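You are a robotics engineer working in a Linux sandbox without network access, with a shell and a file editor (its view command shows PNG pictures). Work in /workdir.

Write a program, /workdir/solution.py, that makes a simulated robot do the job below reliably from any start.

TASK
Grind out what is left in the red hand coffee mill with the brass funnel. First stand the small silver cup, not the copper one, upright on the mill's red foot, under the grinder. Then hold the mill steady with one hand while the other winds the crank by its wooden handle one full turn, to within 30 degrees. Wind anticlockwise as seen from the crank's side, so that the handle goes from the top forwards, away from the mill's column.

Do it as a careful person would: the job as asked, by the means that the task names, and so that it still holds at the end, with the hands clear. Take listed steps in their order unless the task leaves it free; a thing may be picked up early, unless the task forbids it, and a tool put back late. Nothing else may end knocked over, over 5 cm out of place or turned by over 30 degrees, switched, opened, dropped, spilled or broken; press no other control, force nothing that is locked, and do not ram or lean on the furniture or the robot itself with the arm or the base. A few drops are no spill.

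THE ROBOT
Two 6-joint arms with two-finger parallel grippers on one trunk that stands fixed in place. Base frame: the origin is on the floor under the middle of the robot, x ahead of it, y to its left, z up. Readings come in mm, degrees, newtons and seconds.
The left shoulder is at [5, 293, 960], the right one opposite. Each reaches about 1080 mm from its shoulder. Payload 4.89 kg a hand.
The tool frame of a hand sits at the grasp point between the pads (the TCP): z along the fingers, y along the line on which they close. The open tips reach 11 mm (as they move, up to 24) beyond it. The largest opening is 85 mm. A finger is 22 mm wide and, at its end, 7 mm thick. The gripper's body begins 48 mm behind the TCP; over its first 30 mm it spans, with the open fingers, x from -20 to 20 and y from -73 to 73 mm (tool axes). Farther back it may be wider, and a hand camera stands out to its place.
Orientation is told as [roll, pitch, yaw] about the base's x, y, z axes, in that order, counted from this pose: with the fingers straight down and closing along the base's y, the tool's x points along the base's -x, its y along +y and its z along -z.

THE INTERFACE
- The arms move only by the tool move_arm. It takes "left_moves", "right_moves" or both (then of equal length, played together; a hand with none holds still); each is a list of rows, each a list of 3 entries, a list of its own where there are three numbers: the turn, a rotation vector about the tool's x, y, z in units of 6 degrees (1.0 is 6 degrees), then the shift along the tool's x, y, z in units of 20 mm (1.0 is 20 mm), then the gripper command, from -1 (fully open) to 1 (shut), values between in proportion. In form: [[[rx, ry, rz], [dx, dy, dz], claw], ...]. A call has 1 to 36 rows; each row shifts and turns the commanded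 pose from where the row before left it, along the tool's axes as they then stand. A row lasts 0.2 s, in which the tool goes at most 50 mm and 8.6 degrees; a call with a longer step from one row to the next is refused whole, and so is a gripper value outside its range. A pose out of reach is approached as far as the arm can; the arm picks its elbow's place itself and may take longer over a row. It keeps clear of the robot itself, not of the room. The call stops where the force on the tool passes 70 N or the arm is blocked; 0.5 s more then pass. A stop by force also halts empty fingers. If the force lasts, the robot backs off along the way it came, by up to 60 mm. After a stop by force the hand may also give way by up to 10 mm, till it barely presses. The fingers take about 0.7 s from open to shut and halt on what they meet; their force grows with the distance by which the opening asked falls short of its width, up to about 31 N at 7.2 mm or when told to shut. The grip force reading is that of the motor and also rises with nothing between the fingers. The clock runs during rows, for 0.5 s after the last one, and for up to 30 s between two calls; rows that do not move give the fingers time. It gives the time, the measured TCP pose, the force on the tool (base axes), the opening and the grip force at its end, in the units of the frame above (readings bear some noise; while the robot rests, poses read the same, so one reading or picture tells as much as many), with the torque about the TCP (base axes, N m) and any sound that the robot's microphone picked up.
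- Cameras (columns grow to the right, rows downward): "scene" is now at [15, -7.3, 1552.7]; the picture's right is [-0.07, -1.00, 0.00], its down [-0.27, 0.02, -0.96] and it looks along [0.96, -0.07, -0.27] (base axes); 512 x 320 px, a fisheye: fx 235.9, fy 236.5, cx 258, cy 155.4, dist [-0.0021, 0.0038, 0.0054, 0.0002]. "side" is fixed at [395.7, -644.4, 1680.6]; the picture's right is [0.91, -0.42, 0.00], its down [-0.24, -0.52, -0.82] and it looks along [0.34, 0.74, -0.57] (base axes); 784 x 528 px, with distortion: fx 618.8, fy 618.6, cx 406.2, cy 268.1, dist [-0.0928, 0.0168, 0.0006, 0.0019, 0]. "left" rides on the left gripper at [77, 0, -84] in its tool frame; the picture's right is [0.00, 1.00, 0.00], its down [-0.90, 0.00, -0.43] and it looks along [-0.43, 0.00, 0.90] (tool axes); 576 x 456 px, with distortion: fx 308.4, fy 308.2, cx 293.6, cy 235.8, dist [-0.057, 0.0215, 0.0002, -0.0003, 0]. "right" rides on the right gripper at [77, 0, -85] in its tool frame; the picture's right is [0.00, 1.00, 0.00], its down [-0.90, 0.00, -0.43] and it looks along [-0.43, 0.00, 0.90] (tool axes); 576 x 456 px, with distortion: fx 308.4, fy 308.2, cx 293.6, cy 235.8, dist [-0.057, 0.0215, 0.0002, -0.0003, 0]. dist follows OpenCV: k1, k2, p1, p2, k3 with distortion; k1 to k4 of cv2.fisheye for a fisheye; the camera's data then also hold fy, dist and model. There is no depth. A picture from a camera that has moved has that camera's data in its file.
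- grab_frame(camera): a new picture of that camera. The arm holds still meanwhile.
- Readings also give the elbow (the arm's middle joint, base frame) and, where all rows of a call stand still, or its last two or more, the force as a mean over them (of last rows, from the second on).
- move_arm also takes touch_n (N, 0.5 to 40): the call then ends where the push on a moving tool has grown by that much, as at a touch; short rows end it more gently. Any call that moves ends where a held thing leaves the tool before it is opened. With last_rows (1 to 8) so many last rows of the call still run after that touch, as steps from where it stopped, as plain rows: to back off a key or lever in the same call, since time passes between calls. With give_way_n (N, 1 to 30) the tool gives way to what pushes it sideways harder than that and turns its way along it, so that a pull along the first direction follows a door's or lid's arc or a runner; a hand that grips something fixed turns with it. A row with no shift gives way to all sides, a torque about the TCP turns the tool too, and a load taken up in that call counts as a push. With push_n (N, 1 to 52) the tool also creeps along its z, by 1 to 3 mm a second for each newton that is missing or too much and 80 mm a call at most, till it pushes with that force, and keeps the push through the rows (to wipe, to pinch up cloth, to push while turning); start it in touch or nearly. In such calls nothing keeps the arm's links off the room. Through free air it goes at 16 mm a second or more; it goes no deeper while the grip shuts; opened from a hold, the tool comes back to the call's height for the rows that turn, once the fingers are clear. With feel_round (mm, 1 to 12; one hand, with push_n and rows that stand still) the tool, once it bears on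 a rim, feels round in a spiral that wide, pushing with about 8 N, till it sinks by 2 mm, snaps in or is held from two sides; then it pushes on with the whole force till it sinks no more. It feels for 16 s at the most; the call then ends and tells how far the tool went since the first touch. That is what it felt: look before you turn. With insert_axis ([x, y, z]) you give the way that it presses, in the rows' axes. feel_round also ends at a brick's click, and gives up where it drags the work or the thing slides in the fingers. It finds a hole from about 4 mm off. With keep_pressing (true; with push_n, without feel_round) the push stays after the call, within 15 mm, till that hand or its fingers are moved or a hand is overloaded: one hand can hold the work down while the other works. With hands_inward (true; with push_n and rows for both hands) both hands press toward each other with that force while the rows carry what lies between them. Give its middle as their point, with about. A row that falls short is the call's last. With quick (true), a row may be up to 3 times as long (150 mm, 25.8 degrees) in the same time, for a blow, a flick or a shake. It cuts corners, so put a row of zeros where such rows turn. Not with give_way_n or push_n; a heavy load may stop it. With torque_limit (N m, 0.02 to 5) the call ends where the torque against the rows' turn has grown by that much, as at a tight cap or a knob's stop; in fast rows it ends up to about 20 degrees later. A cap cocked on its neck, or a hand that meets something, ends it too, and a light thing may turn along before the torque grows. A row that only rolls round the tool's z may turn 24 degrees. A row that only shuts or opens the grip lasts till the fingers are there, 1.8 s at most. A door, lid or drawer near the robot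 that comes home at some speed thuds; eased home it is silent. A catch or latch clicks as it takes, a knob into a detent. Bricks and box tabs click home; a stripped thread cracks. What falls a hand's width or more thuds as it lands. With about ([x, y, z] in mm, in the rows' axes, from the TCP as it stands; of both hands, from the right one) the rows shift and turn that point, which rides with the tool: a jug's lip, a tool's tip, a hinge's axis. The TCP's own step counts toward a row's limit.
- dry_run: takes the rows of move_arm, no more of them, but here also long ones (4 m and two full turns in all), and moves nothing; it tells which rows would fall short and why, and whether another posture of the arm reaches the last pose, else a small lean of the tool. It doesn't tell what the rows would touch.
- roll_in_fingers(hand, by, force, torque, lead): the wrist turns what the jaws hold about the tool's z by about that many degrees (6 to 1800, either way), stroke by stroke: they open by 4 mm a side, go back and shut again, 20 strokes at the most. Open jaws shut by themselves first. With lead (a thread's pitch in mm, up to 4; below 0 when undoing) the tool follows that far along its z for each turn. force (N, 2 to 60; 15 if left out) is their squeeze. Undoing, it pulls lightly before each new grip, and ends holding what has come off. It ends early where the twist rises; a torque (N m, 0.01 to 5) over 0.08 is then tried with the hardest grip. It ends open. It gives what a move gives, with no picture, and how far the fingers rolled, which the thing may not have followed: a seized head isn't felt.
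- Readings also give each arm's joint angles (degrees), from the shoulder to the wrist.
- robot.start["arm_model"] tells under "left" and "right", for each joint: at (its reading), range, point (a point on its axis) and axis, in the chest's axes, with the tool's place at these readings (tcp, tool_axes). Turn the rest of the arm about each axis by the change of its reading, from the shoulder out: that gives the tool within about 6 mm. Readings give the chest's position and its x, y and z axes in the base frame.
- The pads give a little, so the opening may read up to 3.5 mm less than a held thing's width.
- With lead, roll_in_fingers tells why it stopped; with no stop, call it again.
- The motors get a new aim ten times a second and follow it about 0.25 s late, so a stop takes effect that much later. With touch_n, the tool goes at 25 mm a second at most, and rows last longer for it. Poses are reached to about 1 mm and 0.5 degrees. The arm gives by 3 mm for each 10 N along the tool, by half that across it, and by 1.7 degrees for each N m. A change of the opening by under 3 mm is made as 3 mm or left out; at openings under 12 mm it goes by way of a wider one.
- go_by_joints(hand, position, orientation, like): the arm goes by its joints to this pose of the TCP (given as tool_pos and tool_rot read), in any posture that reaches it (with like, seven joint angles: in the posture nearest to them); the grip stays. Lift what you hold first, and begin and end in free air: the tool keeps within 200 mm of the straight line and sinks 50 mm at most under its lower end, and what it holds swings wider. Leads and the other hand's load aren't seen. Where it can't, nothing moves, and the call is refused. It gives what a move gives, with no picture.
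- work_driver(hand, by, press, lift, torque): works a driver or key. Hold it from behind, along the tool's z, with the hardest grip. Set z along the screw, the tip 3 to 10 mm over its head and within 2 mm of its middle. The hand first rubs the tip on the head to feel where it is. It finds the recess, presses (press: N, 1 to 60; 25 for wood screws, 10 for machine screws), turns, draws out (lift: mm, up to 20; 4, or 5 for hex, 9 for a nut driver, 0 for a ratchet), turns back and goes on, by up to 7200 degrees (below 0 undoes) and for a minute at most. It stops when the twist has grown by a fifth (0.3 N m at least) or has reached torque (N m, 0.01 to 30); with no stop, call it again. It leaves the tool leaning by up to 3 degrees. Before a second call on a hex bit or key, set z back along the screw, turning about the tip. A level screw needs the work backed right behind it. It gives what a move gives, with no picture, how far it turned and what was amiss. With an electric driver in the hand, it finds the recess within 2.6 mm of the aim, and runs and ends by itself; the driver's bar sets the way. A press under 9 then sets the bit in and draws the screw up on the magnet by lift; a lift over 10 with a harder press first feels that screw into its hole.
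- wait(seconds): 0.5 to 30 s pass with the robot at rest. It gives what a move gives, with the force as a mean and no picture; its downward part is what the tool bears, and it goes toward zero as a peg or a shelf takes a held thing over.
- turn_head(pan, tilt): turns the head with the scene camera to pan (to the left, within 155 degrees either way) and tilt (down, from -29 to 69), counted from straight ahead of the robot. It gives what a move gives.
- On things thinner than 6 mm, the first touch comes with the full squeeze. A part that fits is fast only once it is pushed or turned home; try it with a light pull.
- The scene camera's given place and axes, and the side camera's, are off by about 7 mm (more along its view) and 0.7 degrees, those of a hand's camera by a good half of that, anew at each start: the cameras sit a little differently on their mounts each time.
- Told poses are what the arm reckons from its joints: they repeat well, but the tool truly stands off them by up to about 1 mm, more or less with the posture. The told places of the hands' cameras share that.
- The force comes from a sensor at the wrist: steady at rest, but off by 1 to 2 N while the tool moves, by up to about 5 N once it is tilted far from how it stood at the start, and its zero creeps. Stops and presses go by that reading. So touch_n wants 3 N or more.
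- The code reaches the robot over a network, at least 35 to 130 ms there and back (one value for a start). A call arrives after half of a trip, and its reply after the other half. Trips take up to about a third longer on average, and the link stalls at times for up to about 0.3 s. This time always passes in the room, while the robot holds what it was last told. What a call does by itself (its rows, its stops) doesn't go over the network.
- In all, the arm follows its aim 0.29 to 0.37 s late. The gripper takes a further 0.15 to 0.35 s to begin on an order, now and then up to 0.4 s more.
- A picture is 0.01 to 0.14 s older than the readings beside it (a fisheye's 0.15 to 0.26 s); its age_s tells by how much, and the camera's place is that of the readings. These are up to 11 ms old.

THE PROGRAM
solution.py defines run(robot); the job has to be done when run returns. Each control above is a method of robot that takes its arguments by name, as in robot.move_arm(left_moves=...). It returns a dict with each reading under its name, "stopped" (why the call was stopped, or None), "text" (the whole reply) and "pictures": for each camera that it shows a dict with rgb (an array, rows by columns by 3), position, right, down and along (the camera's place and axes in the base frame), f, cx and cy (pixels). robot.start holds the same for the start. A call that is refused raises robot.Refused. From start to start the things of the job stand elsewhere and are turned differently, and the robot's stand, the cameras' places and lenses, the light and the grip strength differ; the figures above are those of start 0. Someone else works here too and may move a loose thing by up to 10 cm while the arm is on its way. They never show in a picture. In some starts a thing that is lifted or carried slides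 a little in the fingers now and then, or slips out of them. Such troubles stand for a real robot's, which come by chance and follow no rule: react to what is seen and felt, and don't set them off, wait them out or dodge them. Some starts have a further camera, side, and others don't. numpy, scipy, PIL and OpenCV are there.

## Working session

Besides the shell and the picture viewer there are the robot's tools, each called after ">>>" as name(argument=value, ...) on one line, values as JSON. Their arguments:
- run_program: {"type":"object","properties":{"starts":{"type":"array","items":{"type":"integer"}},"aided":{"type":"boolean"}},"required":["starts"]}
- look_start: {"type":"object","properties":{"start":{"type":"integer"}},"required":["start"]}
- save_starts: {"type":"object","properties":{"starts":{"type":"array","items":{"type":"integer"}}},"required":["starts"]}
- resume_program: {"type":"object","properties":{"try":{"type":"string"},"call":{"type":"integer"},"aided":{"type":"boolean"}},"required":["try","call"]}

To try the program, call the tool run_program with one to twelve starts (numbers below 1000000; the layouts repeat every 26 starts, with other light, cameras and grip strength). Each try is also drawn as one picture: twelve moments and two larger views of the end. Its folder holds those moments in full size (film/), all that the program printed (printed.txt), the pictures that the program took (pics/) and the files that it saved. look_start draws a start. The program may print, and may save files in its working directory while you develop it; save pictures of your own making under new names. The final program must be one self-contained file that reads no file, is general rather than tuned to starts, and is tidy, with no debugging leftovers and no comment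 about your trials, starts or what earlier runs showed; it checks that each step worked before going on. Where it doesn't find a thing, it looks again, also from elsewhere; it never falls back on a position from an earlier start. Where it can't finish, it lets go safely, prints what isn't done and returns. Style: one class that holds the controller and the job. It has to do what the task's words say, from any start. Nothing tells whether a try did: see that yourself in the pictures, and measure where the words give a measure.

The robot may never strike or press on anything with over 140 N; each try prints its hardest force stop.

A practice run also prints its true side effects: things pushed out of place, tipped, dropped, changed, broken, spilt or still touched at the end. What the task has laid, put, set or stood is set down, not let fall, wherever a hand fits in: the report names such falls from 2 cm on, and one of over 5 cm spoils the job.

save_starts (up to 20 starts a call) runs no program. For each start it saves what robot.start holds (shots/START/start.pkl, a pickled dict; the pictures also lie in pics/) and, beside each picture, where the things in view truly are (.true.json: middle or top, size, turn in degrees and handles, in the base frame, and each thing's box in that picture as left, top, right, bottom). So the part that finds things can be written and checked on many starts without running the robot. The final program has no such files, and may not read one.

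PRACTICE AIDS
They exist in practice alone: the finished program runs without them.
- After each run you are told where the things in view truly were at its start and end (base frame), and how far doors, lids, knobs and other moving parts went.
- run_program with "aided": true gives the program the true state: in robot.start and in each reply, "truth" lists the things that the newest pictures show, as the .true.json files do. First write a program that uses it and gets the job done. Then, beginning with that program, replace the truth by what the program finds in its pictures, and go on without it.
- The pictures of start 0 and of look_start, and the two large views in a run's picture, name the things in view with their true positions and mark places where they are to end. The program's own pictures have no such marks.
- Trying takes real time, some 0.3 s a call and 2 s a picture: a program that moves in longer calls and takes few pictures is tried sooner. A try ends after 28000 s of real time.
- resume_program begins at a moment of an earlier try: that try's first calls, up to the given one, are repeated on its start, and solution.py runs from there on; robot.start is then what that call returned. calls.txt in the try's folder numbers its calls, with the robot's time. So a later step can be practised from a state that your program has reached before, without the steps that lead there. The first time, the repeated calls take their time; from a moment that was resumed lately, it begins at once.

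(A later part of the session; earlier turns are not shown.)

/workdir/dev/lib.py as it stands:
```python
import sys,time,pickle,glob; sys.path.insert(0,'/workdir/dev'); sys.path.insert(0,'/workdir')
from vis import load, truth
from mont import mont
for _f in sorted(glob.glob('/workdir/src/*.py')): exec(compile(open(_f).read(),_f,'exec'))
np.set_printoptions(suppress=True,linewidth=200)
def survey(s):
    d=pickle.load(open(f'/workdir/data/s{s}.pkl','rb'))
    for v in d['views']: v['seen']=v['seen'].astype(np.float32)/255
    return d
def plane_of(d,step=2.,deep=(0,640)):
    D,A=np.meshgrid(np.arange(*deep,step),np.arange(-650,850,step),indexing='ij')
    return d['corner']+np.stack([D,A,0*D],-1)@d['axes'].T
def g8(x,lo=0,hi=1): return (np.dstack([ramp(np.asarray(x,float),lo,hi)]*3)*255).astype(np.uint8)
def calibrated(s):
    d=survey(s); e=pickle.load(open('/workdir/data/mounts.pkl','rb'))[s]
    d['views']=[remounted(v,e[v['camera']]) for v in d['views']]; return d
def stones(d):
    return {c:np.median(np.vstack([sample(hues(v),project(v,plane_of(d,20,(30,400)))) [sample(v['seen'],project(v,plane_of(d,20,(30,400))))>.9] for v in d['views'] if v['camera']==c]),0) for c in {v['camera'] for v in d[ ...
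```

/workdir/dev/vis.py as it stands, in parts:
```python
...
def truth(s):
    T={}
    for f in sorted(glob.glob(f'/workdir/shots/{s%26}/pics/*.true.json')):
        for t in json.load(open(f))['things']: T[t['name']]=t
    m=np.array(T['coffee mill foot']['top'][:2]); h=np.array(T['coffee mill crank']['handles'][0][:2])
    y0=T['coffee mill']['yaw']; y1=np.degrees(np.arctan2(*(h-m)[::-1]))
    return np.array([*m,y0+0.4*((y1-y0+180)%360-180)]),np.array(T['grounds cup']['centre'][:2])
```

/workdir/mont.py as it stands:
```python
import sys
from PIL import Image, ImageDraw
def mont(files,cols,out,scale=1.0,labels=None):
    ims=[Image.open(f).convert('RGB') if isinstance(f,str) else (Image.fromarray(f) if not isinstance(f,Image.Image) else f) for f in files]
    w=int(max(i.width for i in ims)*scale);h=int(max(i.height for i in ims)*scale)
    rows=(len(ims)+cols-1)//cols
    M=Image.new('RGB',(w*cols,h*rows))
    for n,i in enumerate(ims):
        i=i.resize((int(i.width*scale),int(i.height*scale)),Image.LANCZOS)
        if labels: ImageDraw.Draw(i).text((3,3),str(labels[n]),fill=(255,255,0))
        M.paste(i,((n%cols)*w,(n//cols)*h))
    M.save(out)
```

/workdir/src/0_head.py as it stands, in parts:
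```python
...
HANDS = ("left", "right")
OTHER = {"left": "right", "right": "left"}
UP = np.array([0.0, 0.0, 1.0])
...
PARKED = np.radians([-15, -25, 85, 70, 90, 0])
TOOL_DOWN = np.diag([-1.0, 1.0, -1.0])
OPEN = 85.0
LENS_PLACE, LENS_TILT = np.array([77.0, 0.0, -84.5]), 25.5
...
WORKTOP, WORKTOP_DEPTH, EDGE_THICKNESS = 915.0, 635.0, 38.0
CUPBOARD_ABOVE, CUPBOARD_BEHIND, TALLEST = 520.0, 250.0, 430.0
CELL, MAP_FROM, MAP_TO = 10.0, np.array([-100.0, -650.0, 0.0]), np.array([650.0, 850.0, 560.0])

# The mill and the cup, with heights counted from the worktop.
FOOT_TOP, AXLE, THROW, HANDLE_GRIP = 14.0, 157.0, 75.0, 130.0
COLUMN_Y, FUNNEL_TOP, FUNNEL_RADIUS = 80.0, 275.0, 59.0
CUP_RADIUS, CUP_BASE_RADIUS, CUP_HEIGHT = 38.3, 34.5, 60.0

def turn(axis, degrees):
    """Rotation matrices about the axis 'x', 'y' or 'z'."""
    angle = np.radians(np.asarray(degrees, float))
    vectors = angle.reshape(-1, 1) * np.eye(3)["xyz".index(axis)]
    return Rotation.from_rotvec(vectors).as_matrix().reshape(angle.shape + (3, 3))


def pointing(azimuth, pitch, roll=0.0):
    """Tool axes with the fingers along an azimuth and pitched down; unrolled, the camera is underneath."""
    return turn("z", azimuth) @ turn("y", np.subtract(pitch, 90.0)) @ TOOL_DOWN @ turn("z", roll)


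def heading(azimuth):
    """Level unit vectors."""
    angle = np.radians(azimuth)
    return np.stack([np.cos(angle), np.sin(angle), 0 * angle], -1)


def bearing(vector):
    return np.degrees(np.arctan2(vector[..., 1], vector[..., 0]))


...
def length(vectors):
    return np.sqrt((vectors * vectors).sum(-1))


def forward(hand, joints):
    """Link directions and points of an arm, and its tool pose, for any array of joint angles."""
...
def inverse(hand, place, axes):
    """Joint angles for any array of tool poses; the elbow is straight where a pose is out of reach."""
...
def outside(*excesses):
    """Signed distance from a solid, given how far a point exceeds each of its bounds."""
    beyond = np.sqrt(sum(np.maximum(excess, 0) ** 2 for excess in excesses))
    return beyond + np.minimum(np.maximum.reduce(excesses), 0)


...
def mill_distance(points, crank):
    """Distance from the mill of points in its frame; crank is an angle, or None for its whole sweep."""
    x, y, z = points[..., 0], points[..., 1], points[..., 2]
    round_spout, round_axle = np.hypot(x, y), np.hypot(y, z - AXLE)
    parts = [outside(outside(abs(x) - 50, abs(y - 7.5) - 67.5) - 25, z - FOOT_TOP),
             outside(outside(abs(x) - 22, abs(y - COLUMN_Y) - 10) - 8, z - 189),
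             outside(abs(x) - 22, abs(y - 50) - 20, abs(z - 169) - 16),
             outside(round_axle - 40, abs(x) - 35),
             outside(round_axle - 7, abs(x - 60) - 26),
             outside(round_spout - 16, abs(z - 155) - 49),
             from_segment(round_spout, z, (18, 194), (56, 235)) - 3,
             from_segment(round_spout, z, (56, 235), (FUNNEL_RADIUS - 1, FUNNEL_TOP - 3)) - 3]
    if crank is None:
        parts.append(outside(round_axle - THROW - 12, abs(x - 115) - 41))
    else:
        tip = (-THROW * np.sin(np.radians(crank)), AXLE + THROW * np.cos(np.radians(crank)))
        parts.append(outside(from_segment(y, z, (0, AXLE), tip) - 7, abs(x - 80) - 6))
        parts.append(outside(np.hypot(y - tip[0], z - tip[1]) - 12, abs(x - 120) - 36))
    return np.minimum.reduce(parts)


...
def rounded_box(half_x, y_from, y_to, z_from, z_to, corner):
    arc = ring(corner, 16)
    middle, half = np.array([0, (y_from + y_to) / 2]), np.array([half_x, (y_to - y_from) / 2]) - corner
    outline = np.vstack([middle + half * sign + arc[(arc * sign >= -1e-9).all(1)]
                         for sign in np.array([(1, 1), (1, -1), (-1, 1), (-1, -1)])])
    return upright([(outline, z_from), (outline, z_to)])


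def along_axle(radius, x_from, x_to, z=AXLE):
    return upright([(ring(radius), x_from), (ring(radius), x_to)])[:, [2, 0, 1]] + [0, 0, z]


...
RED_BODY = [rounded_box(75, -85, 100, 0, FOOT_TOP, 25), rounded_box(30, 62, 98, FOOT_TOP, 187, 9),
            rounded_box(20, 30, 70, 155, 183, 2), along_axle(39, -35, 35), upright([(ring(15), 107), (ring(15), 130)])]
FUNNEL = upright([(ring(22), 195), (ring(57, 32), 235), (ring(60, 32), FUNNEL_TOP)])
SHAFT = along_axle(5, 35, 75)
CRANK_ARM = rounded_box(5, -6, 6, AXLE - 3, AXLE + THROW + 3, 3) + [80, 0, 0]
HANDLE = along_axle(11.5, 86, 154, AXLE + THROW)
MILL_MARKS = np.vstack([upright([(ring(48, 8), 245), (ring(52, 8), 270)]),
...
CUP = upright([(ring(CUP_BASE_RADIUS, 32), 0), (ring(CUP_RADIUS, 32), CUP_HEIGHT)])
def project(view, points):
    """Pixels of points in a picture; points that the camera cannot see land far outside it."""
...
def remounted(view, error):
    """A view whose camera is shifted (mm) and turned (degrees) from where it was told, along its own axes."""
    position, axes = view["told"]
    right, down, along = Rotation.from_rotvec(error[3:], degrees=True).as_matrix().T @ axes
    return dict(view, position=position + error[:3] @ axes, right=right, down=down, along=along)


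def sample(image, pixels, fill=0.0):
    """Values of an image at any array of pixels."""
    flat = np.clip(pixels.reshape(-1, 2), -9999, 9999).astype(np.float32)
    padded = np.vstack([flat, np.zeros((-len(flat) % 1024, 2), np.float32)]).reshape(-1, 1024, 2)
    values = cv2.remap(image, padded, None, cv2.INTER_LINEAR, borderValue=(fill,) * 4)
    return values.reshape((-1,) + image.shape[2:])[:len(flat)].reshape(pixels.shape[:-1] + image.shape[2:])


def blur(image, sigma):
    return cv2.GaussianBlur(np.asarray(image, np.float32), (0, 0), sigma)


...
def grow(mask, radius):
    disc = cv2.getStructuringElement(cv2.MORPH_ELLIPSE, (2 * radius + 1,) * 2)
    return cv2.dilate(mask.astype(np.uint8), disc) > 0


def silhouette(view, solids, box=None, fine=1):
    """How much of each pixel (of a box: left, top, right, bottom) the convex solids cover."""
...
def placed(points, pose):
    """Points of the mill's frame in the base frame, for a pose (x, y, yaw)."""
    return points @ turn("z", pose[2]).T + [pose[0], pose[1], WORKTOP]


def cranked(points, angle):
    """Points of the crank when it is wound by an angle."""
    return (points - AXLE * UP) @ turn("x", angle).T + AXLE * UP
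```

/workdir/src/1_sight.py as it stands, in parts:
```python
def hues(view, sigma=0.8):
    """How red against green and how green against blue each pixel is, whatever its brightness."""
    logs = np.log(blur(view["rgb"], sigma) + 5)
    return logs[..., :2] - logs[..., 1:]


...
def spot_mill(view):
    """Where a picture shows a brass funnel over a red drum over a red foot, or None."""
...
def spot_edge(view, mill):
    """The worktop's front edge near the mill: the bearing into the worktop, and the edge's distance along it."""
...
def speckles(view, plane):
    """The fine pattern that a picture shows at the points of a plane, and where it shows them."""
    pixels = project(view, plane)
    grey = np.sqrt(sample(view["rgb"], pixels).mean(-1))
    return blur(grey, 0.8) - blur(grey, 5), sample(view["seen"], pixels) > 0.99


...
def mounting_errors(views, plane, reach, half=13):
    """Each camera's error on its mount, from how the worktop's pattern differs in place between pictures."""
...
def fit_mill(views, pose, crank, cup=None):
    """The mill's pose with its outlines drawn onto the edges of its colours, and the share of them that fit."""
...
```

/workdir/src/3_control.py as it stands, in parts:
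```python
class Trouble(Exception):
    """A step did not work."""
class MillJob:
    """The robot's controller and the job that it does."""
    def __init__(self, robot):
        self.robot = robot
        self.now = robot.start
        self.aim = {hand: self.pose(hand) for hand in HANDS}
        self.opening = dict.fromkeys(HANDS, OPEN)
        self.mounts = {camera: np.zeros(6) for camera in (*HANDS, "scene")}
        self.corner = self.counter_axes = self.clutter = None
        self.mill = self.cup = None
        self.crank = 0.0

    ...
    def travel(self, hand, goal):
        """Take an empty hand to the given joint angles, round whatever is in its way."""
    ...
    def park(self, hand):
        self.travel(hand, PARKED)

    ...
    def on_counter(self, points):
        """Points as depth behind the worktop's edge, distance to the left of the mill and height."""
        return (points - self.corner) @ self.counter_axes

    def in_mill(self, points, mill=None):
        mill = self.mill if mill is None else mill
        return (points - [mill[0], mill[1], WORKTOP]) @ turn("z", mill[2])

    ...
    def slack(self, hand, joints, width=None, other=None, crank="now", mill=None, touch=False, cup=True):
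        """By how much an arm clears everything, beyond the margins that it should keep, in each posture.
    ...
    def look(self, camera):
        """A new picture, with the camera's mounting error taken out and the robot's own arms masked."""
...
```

```bash
cd /workdir; cat > dev/t7.py <<'E'
exec(open('dev/lib.py').read())
R=np.arange(34,43,.5); Z=np.arange(54,68,1.); S=np.zeros((len(R),len(Z)))
a=np.linspace(0,2*np.pi,90,endpoint=False)
prof=[];HP=[];HX=[]
for s in range(26):
    d=calibrated(s); T,C=truth(s); st=stones(d)
    for v in d['views'][1:]:
        g=np.sqrt(v['rgb'].astype(np.float32).mean(-1))
        P=np.stack(np.broadcast_arrays(C[0]+R[:,None,None]*np.cos(a),C[1]+R[:,None,None]*np.sin(a),915+Z[None,:,None]),-1)
        px=project(v,P); se=sample(v['seen']*(1-silhouette(v,[placed(x,T) for x in RED_BODY[1:]+[FUNNEL]])),px)
        if se.min()<.9: continue
        S+=sample(blur(g,.5)-blur(g,1.5),px).mean(-1)
    # handle
    p,_=fit_mill(d['views'][1:],T,0)
    for v in d['views'][1:]:
        e=v['position']-placed(np.array([120,0,232.]),p); ax=heading(p[2]); side=np.cross(ax,e); side/=length(side)
        if abs(e@ax)/length(e)>0.35: continue
        X=np.arange(60,170,1.); Y=np.arange(-20,20.1,1)
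        P=placed(np.array([0,0,232.]),p)+X[:,None,None]*ax+Y[None,:,None]*side
        px=project(v,P)
        if sample(v['seen'],px).min()>.9: HP.append(sample(v['rgb'].astype(np.float32),px))
i,j=np.unravel_index(S.argmax(),S.shape); print(R[i],Z[j]); print((S[::2,::2]/S.max()).round(1))
H=np.mean(HP,0); print(len(HP)); print('along',dict(zip(X[8::3].astype(int).tolist(),H[8::3,17:24,0].mean(1).round().astype(int).tolist())))
print('across',H[35:70,:,0].mean(0).round().astype(int))
E
python dev/t7.py
```

```text
40.0 61.0
[[ 0.1 -0.1 -0.3 -0.5 -0.5 -0.4 -0.2]
 [ 0.  -0.1 -0.4 -0.6 -0.6 -0.4 -0.3]
 [-0.1 -0.1 -0.3 -0.6 -0.6 -0.4 -0.2]
 [-0.3 -0.2 -0.2 -0.4 -0.4 -0.3 -0.2]
 [-0.4 -0.3 -0.   0.1  0.1 -0.  -0.1]
 [-0.4 -0.3  0.2  0.7  0.6  0.3  0.1]
 [-0.3 -0.1  0.4  0.9  0.9  0.6  0.3]
 [-0.1  0.1  0.5  0.8  0.8  0.7  0.4]
 [ 0.1  0.3  0.5  0.5  0.5  0.5  0.4]]
50
along {68: 128, 71: 129, 74: 126, 77: 117, 80: 123, 83: 165, 86: 193, 89: 206, 92: 208, 95: 209, 98: 210, 101: 210, 104: 211, 107: 211, 110: 211, 113: 211, 116: 211, 119: 210, 122: 210, 125: 209, 128: 207, 131: 205, 134: 205, 137: 205, 140: 205, 143: 203, 146: 179, 149: 153, 152: 151, 155: 148, 158: 146, 161: 140, 164: 139, 167: 138}
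across [141 141 142 141 140 138 139 144 155 173 193 203 207 209 211 213 214 215 215 214 211 208 205 201 196 190 183 175 166 157 151 150 150 147 145 144 146 147 148 147 145]
```

```bash
cd /workdir; python - <<'E'
s=open('/workdir/src/0_head.py').read()
s=s.replace("14.0, 157.0, 75.0, 130.0","14.0, 157.0, 75.0, 124.0").replace("38.3, 34.5, 60.0","40.0, 34.5, 60.0")
s=s.replace("along_axle(11.5, 86, 154, AXLE + THROW)","along_axle(11.3, 83, 146, AXLE + THROW)")
s=s.replace("abs(x - 115) - 41","abs(x - 110) - 37").replace("- 12, abs(x - 120) - 36","- 12, abs(x - 115) - 32")
s=s.replace("rounded_box(5, -6, 6, AXLE - 3, AXLE + THROW + 3, 3) + [80, 0, 0]","rounded_box(5, -6, 6, AXLE - 3, AXLE + THROW + 3, 3) + [78, 0, 0]")
s=s.replace("abs(x - 80) - 6))","abs(x - 79) - 6))")
open('/workdir/src/0_head.py','w').write(s)
E
cat >> src/1_sight.py <<'E'


def bare_worktop(views, plane, stone):
    """For each picture, where on a plane of 2 mm cells it shows the worktop, with the pattern that another one shows."""
    patterns = []
    for view in views:
        pattern, seen = speckles(view, plane)
        pattern = blur(pattern, 0.8)
        patterns.append(seen * pattern / np.sqrt(blur(pattern ** 2, 3) + 0.01))
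    bare = []
    for view, pattern in zip(views, patterns):
        agreement = np.max([blur(pattern * other, 3.5) for other in patterns if other is not pattern], 0)
        tint = length(blur(sample(hues(view), project(view, plane)), 3) - stone[view["camera"]])
        found = (agreement > 0.55) & (tint < 0.11)
        found = grow(~grow(~found, 4), 4)
        bare.append(~grow(~grow(found, 6), 6))
    return bare
E
cat > dev/t8.py <<'E'
exec(open('dev/lib.py').read())
s=int(sys.argv[1]); d=calibrated(s); V=d['views'][1:]; P=plane_of(d,2,(-100,650)); st=stones(d); t=time.time()
B=bare_worktop(V,P,st); print(time.time()-t)
ims=[]
for v,b in zip(V,B):
    im=sample(v['rgb'],project(v,P)).copy(); im[b]=im[b]*[.5,1,.5]; ims.append(im[::-1,::-1])
ims.append(g8(np.sum(B,0),0,4)[::-1,::-1])
mont(ims,3,'v/a.png',.8)
E
python dev/t8.py 1
```

```text
0.5031256675720215
```

View /workdir/v/a.png

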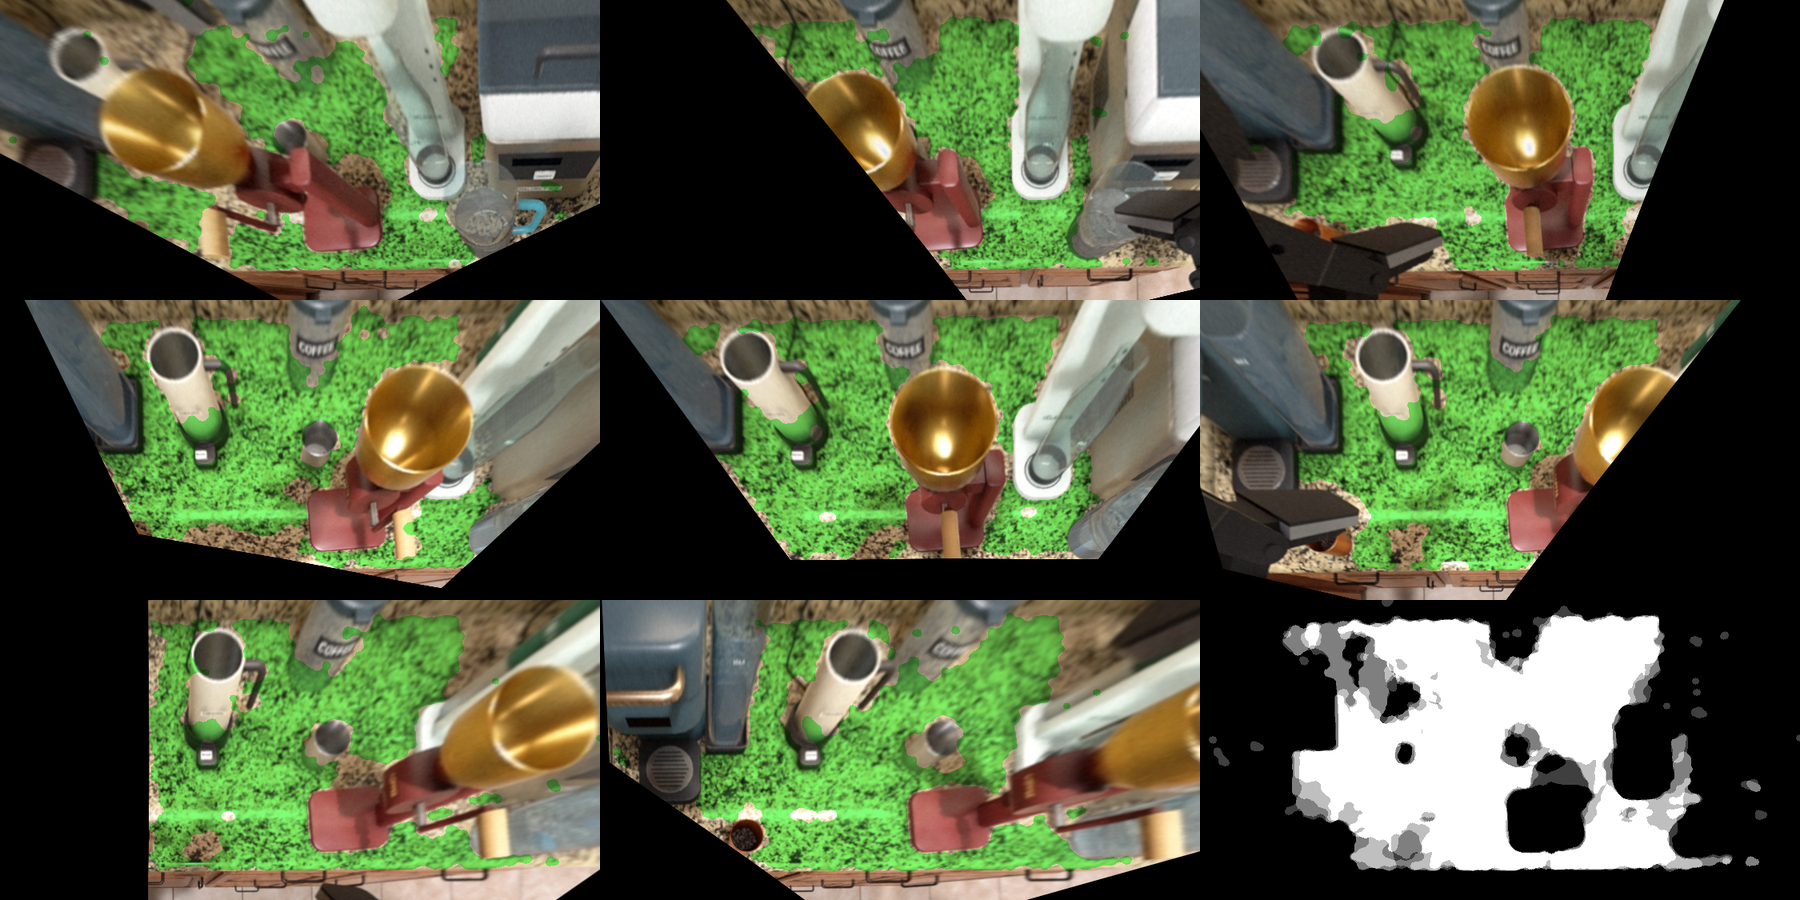

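```bash
cd /workdir; python - <<'E'
s=open('/workdir/src/1_sight.py').read()
i=s.index("def bare_worktop")
s=s[:i]+'''def bare_worktop(views, plane, stone):
    """For each picture, where on a plane of 2 mm cells it shows the worktop, with the pattern that another one shows."""
    curves = []
    for view in views:
        pattern, seen = speckles(view, plane)
        bends = np.stack([ndimage.gaussian_filter(pattern, 1.7, order) for order in ((2, 0), (0, 2))], -1)
        floor = 0.5 * np.sqrt(blur(bends[..., :] ** 2, 4))[seen].mean(0)
        curves.append(seen[..., None] * bends / np.sqrt(blur(bends ** 2, 2) + floor ** 2))
    bare = []
    for view, curve in zip(views, curves):
        agreement = np.max([blur(curve * other, 4).min(-1) for other in curves if other is not curve], 0)
        warm, yellow = np.moveaxis(blur(sample(hues(view), project(view, plane)), 3) - stone[view["camera"]], -1, 0)
        found = (agreement > AG) & (abs(warm - 0.06) < 0.12) & (abs(yellow - 0.03) < 0.14)
        labels, _ = ndimage.label(grow(~grow(~found, 3), 3))
        found = (np.bincount(labels.ravel()) > 900)[labels] & (labels > 0)
        bare.append(~grow(~grow(found, 6), 6))
    return bare
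AG=0.4
'''
open('/workdir/src/1_sight.py','w').write(s)
E
cat > dev/t8.py <<'E'
exec(open('dev/lib.py').read())
ims=[]
for s in map(int,sys.argv[1:]):
  d=calibrated(s); V=d['views'][1:]; P=plane_of(d,2,(-100,650)); st=stones(d); t=time.time()
  B=bare_worktop(V,P,st); print(time.time()-t)
  for k in (1,3,6):
    v,b=V[k],B[k]
    im=sample(v['rgb'],project(v,P)).copy(); im[b]=im[b]*[.5,1,.5]; ims.append(im[::-1,::-1])
  ims.append(g8(np.sum(B,0),0,4)[::-1,::-1])
mont(ims,4,'v/a.png',.62)
E
python dev/t8.py 1 17 5 22 14
```

```text
1.2490010261535645
1.2262141704559326
0.9861009120941162
1.2185218334197998
1.2386393547058105
```

View /workdir/v/a.png

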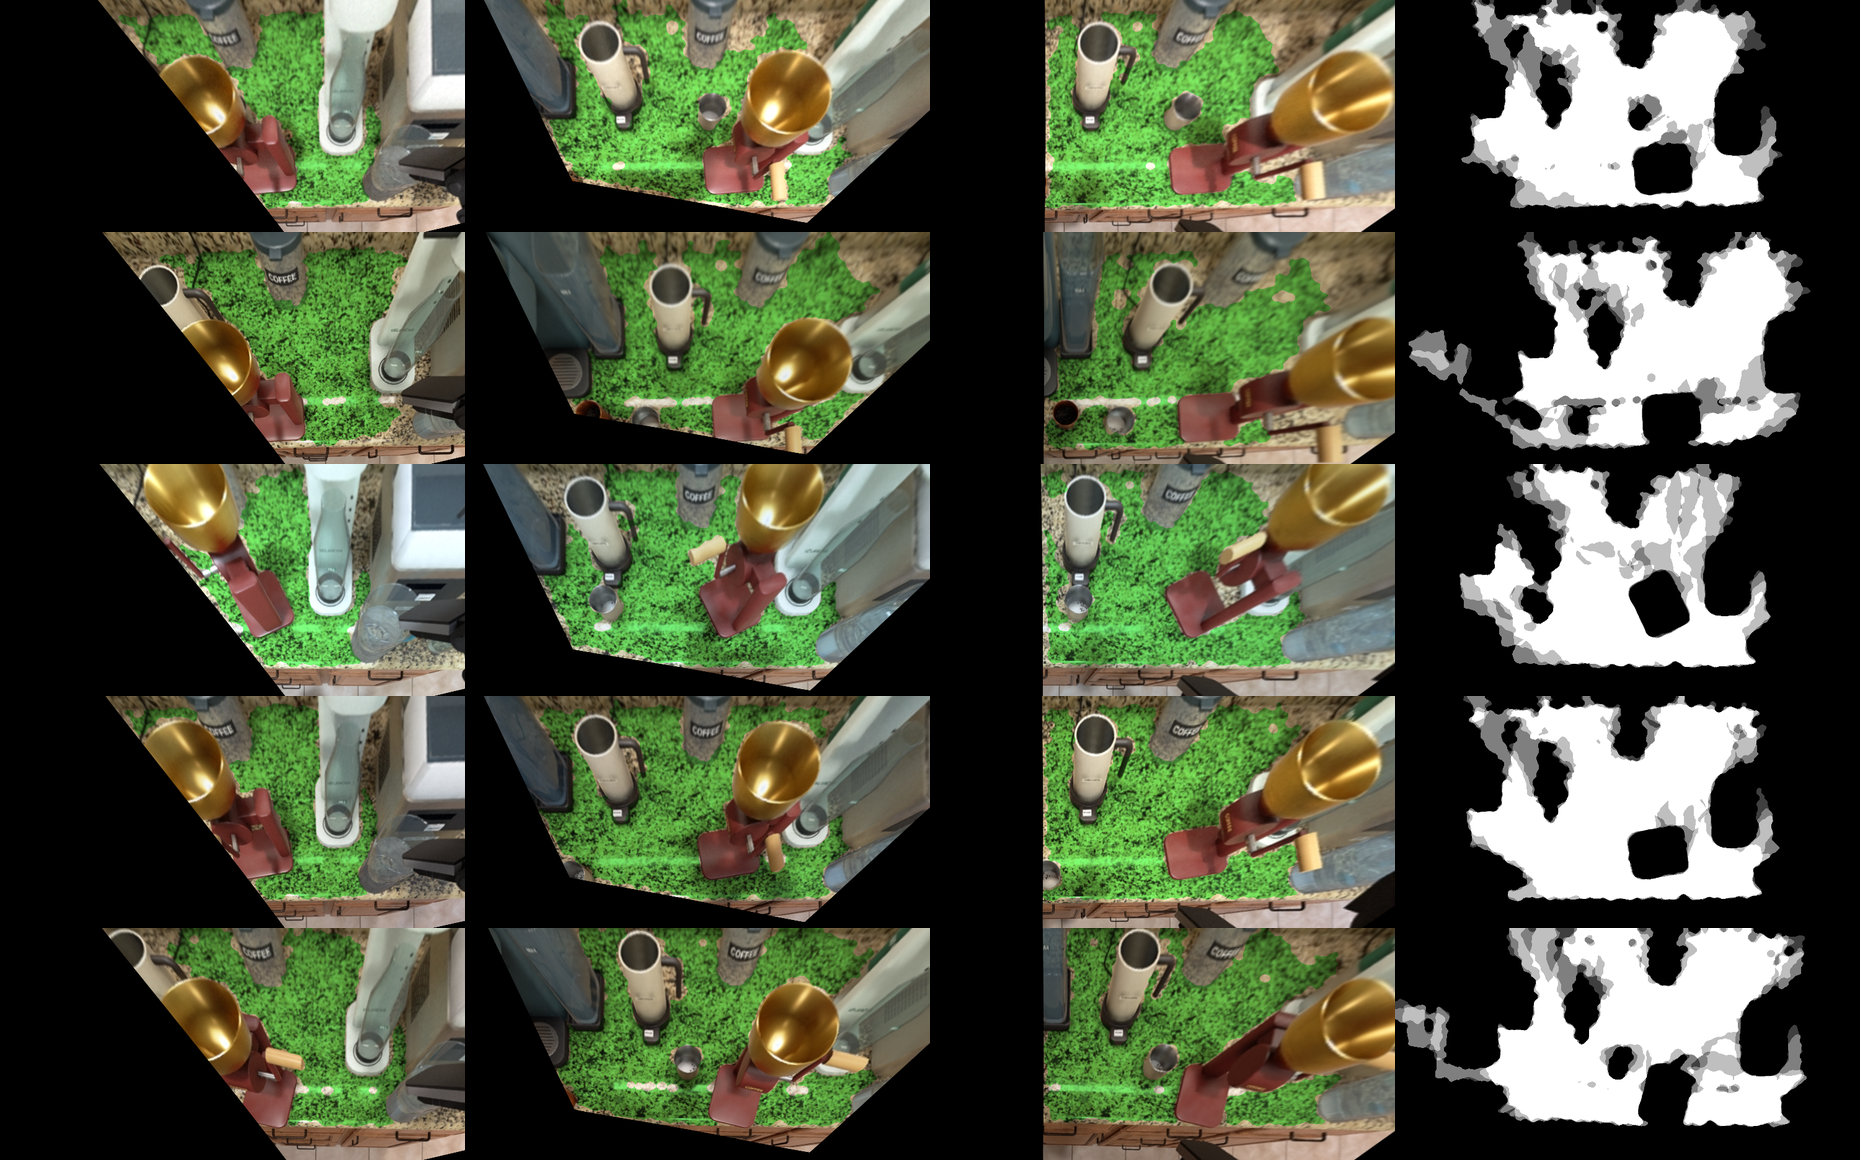

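```bash
cd /workdir; python - <<'E'
s=open('/workdir/src/1_sight.py').read()
s=s.replace("AG=0.4\n","").replace("agreement > AG","agreement > 0.4").replace("bends[..., :] ** 2","bends ** 2")
s=s.replace('''        bare.append(~grow(~grow(found, 6), 6))
''','''        glare = grow(sample(view["rgb"], project(view, plane)).min(-1) > 210, 4)
        bare.append(~grow(~grow(found, 6), 6) | glare & ~grow(~grow(found, 14), 14))
''')
s+='''

def without(view, solids):
    """A view in which known solids are masked like the robot's own arms."""
    return dict(view, seen=view["seen"] * ~grow(silhouette(view, solids) > 0, 3))


def mill_solids(pose, crank, foot=True):
    parts = [*RED_BODY[0 if foot else 1:], FUNNEL, SHAFT, cranked(CRANK_ARM, crank), cranked(HANDLE, crank)]
    return [placed(part, pose) for part in parts]
'''
open('/workdir/src/1_sight.py','w').write(s)
E
cat > src/4_see.py <<'E'

    def counter_plane(self, cell):
        depth, aside = np.meshgrid(*(np.arange(a, b, cell) for a, b in zip(MAP_FROM[:2], MAP_TO[:2])), indexing="ij")
        return self.corner + np.stack([depth, aside, 0 * depth], -1) @ self.counter_axes.T

    def camera_posture(self, hand, lens, target, roll):
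        """Joint angles that put a hand's camera at a place, with a target in the clear part of its picture."""
        sight = target - lens
        axes = pointing(bearing(sight), np.degrees(np.arctan2(-sight[..., 2], length(sight[..., :2]))), roll)
        axes = axes @ turn("y", 12.0)
        return inverse(hand, lens - axes @ LENS_PLACE, axes)

    def find_counter(self):
        """Find the mill roughly, and the worktop's edge before it, with the head camera."""
        for pan in (None, 0, -50, 50, -95):
            if pan is not None:
                for hand in HANDS:
                    self.park(hand)
                self.now = self.robot.turn_head(pan=pan, tilt=35)
            view = self.look("scene")
            spot = spot_mill(view)
            edge = spot is not None and spot_edge(view, spot)
            if edge:
                inward, distance = edge
                self.counter_axes = turn("z", inward)
                self.corner = spot + (distance - spot @ heading(inward)) * heading(inward)
                self.now = self.robot.turn_head(pan=float(bearing(spot)), tilt=35)
                return spot
        raise Trouble("the mill is not in sight")

    def survey(self):
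        """Pictures of the worktop round the mill from many places before its edge."""
        views, stations = [], {hand: [] for hand in HANDS}
        for wanted, aside, aim, roll, high in SURVEY:
            lenses = [(-back, aside * share, 480 + 50 * high) for share in (1, 0.8) for back in np.arange(170 - 90 * high, 260, 30)]
            target = self.corner + self.counter_axes @ (*aim, 0)
            options = [(hand, self.camera_posture(hand, self.corner + self.counter_axes @ lens, target, roll))
                       for hand in (wanted, OTHER[wanted]) for lens in lenses]
            for hand, joints in options:
                if self.slack(hand, joints, other=(PARKED, OPEN)) > 10:
                    stations[hand].append(joints)
                    break
        for hand in HANDS:
            self.park(hand)
        views.append(self.look("scene"))
        for hand in HANDS:
            for joints in stations[hand]:
                self.travel(hand, joints)
                views.append(self.look(hand))
            self.park(hand)
        return views

    def calibrate(self, views):
        """Measure the cameras' mounting errors and the worktop's hue; returns the corrected views."""
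        for reach in (16, 5):
            errors = mounting_errors(views, self.counter_plane(2.0)[50:], reach)
            if errors is None:
                raise Trouble("the worktop's pattern could not be matched between pictures")
            self.mounts.update(errors)
            views = [remounted(view, self.mounts[view["camera"]]) for view in views]
        spots = self.counter_plane(20.0)[7:25]
        shown = [(view["camera"], sample(hues(view), project(view, spots))[sample(view["seen"], project(view, spots)) > 0.9])
                 for view in views]
        for camera in self.mounts:
            self.stone[camera] = np.median(np.vstack([hue for name, hue in shown if name == camera or camera not in errors]), 0)
        return views

    def map_clutter(self, views):
        """Map what else stands on the worktop: whatever space no line of sight to the bare worktop passes."""
        fine = self.counter_plane(2.0)
        views = [without(view, mill_solids(self.mill, self.crank) + [CUP + self.cup]) for view in views]
        bare = bare_worktop(views, fine, self.stone)
        ground = self.counter_plane(CELL)
        flat, heights = self.on_counter(ground)[..., :2], np.arange(0, MAP_TO[2], CELL)
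        free, tested = np.zeros((2, *flat.shape[:2], len(heights)), bool)
        for view, found in zip(views, bare):
            lens = self.on_counter(view["position"])
            seen = sample(view["seen"], project(view, fine))
            seen[-int((MAP_TO[0] - WORKTOP_DEPTH + 60) / 2):] = seen[:int((20 - MAP_FROM[0]) / 2)] = 0
            for level, height in enumerate(heights[heights < lens[2] - 60]):
                hits = lens[:2] + (flat - lens[:2]) * lens[2] / (lens[2] - height)
                cells = ((hits - MAP_FROM[:2]) / 2)[..., ::-1]
                free[..., level] |= sample(found.astype(np.float32), cells) > 0.5
                tested[..., level] |= sample(seen, cells) > 0.9
        spots = ground[:, :, None] + heights[:, None] * UP
        offset = spots - self.cup
        free |= mill_distance(self.in_mill(spots), self.crank) < 30
        free |= outside(length(offset[..., :2]) - CUP_RADIUS, offset[..., 2] - CUP_HEIGHT) < 25
        free[flat[..., 0] < 25] = free[..., heights > TALLEST] = True
        taken = ~free
        for level in range(1, len(heights)):
            taken[..., level] &= tested[..., level] | taken[..., level - 1]
        labels, _ = ndimage.label(ndimage.binary_opening(np.pad(taken, 2, "edge"), np.ones((2, 2, 2)))[2:-2, 2:-2, 2:-2])
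        standing = np.isin(labels, labels[..., 0]) & (labels > 0)
        self.clutter = (ndimage.distance_transform_edt(~standing) * CELL - CELL / 2).astype(np.float32)
E
python - <<'E'
s=open('/workdir/src/3_control.py').read()
s=s.replace("        self.corner = self.counter_axes","        self.stone = {}\n        self.corner = self.counter_axes")
open('/workdir/src/3_control.py','w').write(s)
s=open('/workdir/src/0_head.py').read()
s=s.replace("\n# The mill and the cup, with",'''
# Where the survey looks from: the hand, how far left of the mill, the aim (depth, left), the roll, high or low.
SURVEY = [("left", 600, (150, 380), 0, 0), ("left", 430, (170, 400), 70, 1), ("left", 300, (130, 200), 0, 0),
          ("left", 170, (170, 120), -70, 1), ("left", 20, (150, 80), 0, 0), ("right", -400, (150, -180), 0, 0),
          ("right", -230, (170, -200), 70, 1), ("right", -120, (130, -80), 0, 0), ("right", 0, (170, -40), -70, 1),
          ("right", 150, (200, -20), 0, 1)]

# The mill and the cup, with''')
open('/workdir/src/0_head.py','w').write(s)
E
cat >> dev/lib.py <<'E'
class FakeRobot:
    class Refused(Exception): pass
    def __init__(s):
        s.start={}
        for h in HANDS:
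            a=forward(h,PARKED); s.start[h+'_tool_pos']=a['place']; s.start[h+'_tool_rot']=Rotation.from_matrix(a['axes']@TOOL_DOWN).as_euler('xyz',degrees=True); s.start[h+'_width']=85.
def offline(s):
    d=calibrated(s); J=MillJob(FakeRobot()); J.corner=d['corner']; J.counter_axes=d['axes']; J.stone=stones(d)
    T,C=truth(s); J.mill=T; J.cup=np.array([*C,915.]); return J,d
def map_picture(J):
    occ=J.clutter<0; H=np.where(occ.any(-1),occ.shape[-1]-occ[...,::-1].argmax(-1),0)*CELL
    im=cv2.applyColorMap((H/450*255).astype(np.uint8),cv2.COLORMAP_JET)[...,::-1].copy(); im[H==0]=200; im[(H>0)&~occ[...,0]]//=2
    im=cv2.resize(im,None,fx=3,fy=3,interpolation=cv2.INTER_NEAREST)
    px=lambda P: np.round(((J.on_counter(P)-MAP_FROM)[:,1::-1]/CELL+.5)*3).astype(np.int32)
    for so in mill_solids(J.mill,0)+[CUP+J.cup]: cv2.polylines(im,[cv2.convexHull(px(so))],True,(0,0,0))
    return im[::-1,::-1]
E
cat > dev/t9.py <<'E'
exec(open('dev/lib.py').read())
ims=[]
for s in range(26):
  J,d=offline(s); t=time.time(); J.map_clutter(d['views'][1:]); ims.append(map_picture(J))
  e=spot_edge(d['views'][0],np.array([*J.mill[:2],915])); print(s,round(time.time()-t,1),np.round(e),end='; ')
mont(ims,4,'v/a.png',1,range(26))
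E
python dev/t9.py
```

```text
Traceback (most recent call last):
  File "/workdir/dev/t9.py", line 1, in <module>
    exec(open('dev/lib.py').read())
    ~~~~^^^^^^^^^^^^^^^^^^^^^^^^^^^
  File "<string>", line 4, in <module>
  File "/workdir/src/4_see.py", line 2
    def counter_plane(self, cell):
IndentationError: unexpected indent
```

View /workdir/v/a.png

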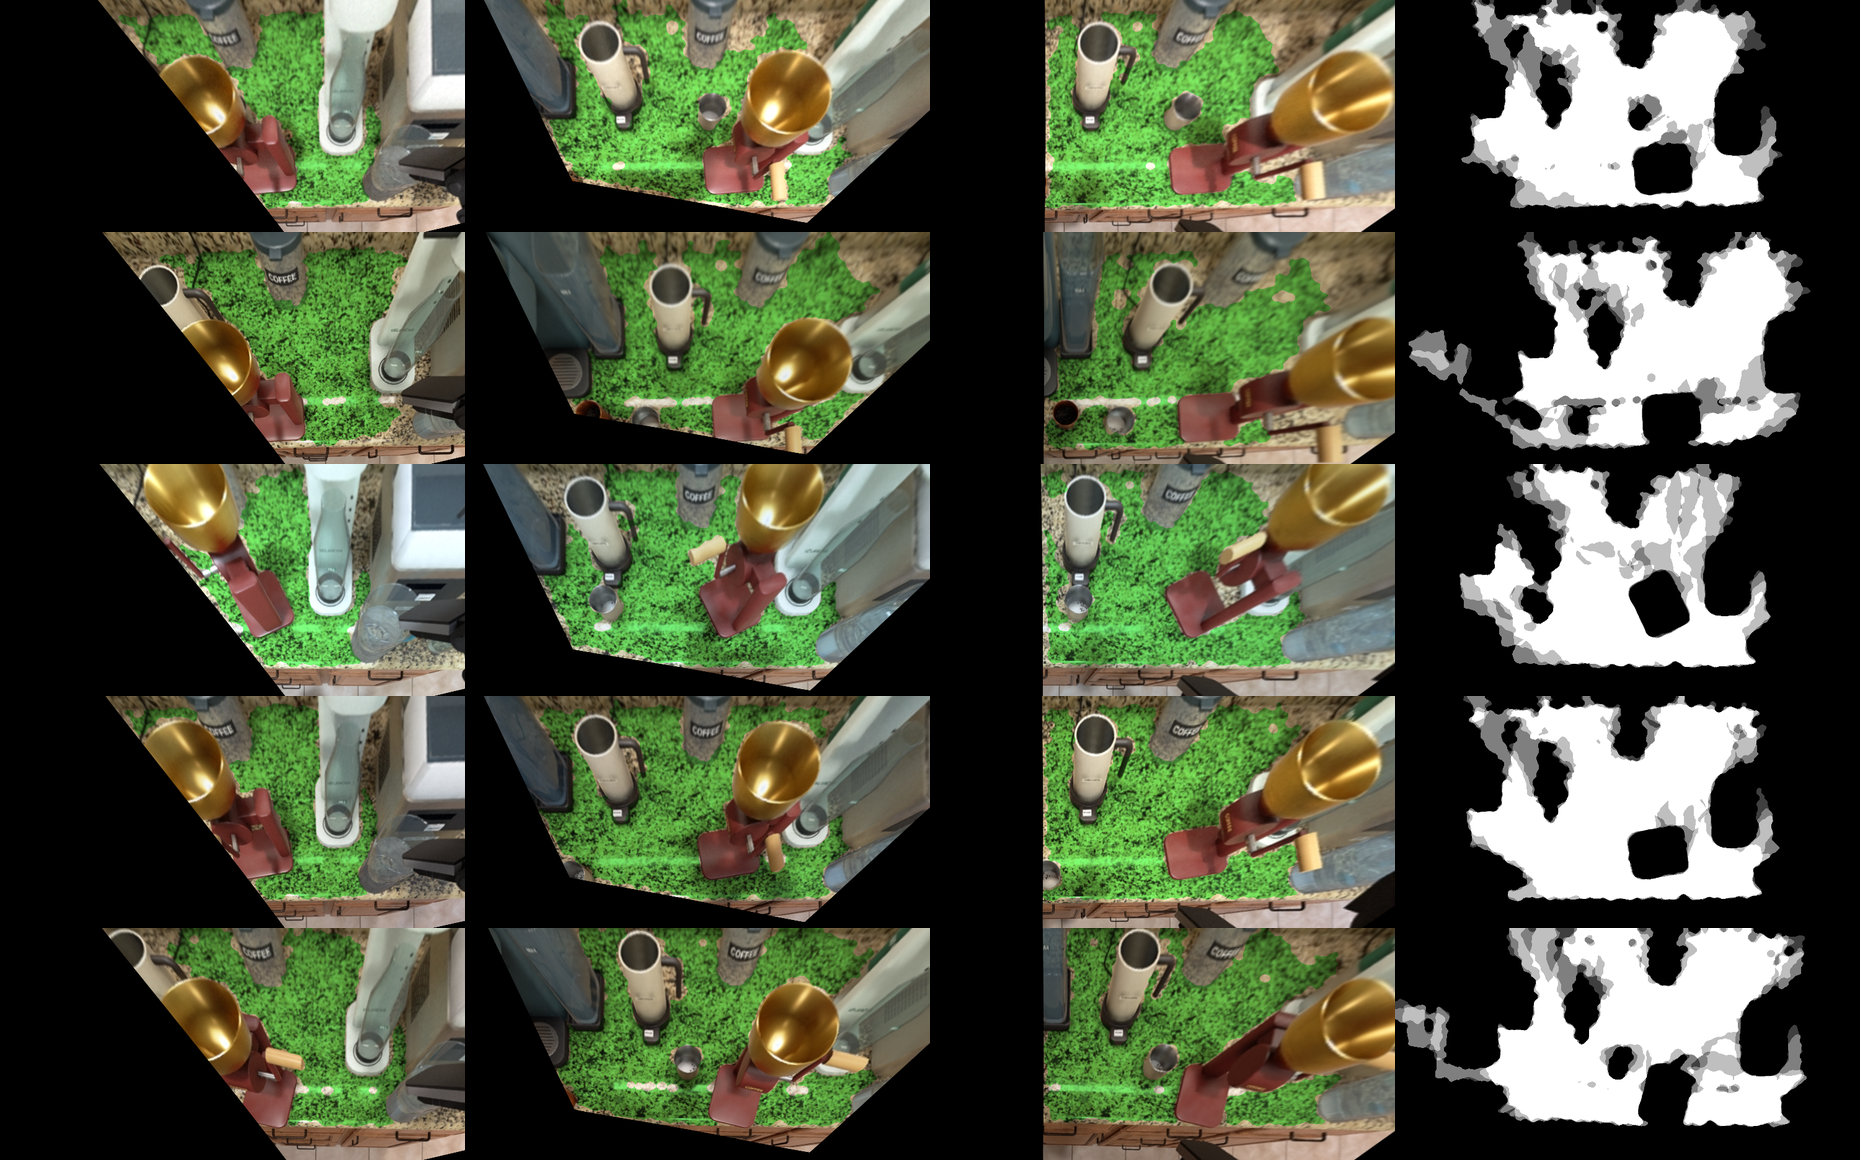

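```bash
cd /workdir; python - <<'E'
s=open('dev/lib.py').read()
s=s.replace("for _f in sorted(glob.glob('/workdir/src/*.py')): exec(compile(open(_f).read(),_f,'exec'))","open('/tmp/all.py','w').write(_src:=''.join(open(_f).read() for _f in sorted(glob.glob('/workdir/src/*.py'))))\nexec(compile(_src,'/tmp/all.py','exec'))")
open('dev/lib.py','w').write(s)
E
rm v/a.png; python dev/t9.py
```

```text
0 2.3 [ -1. 615.]; 1 2.3 [  0. 617.]; 2 2.3 [ -1. 718.]; 3 2.5 [ -0. 766.]; 4 2.0 [-45. 816.]; 5 1.9 [-45. 815.]; 6 2.2 [  0. 615.]; 7 2.2 [ -1. 613.]; 8 2.2 [ -0. 662.]; 9 1.9 [-46. 927.]; 10 1.9 [-46. 610.]; 11 2.2 [ -0. 663.]; 12 2.2 [ -0. 665.]; 13 2.3 [ -1. 717.]; 14 2.1 [ -0. 766.]; 15 1.7 [ -1. 612.]; 16 2.1 [  0. 760.]; 17 2.0 [ -1. 743.]; 18 2.0 [ -1. 767.]; 19 2.0 [ -0. 660.]; 20 2.1 [ -1. 662.]; 21 2.1 [ -0. 712.]; 22 2.2 [ -0. 614.]; 23 2.4 [ -1. 666.]; 24 2.2 [ -1. 709.]; 25 2.3 [  0. 608.]; 
```

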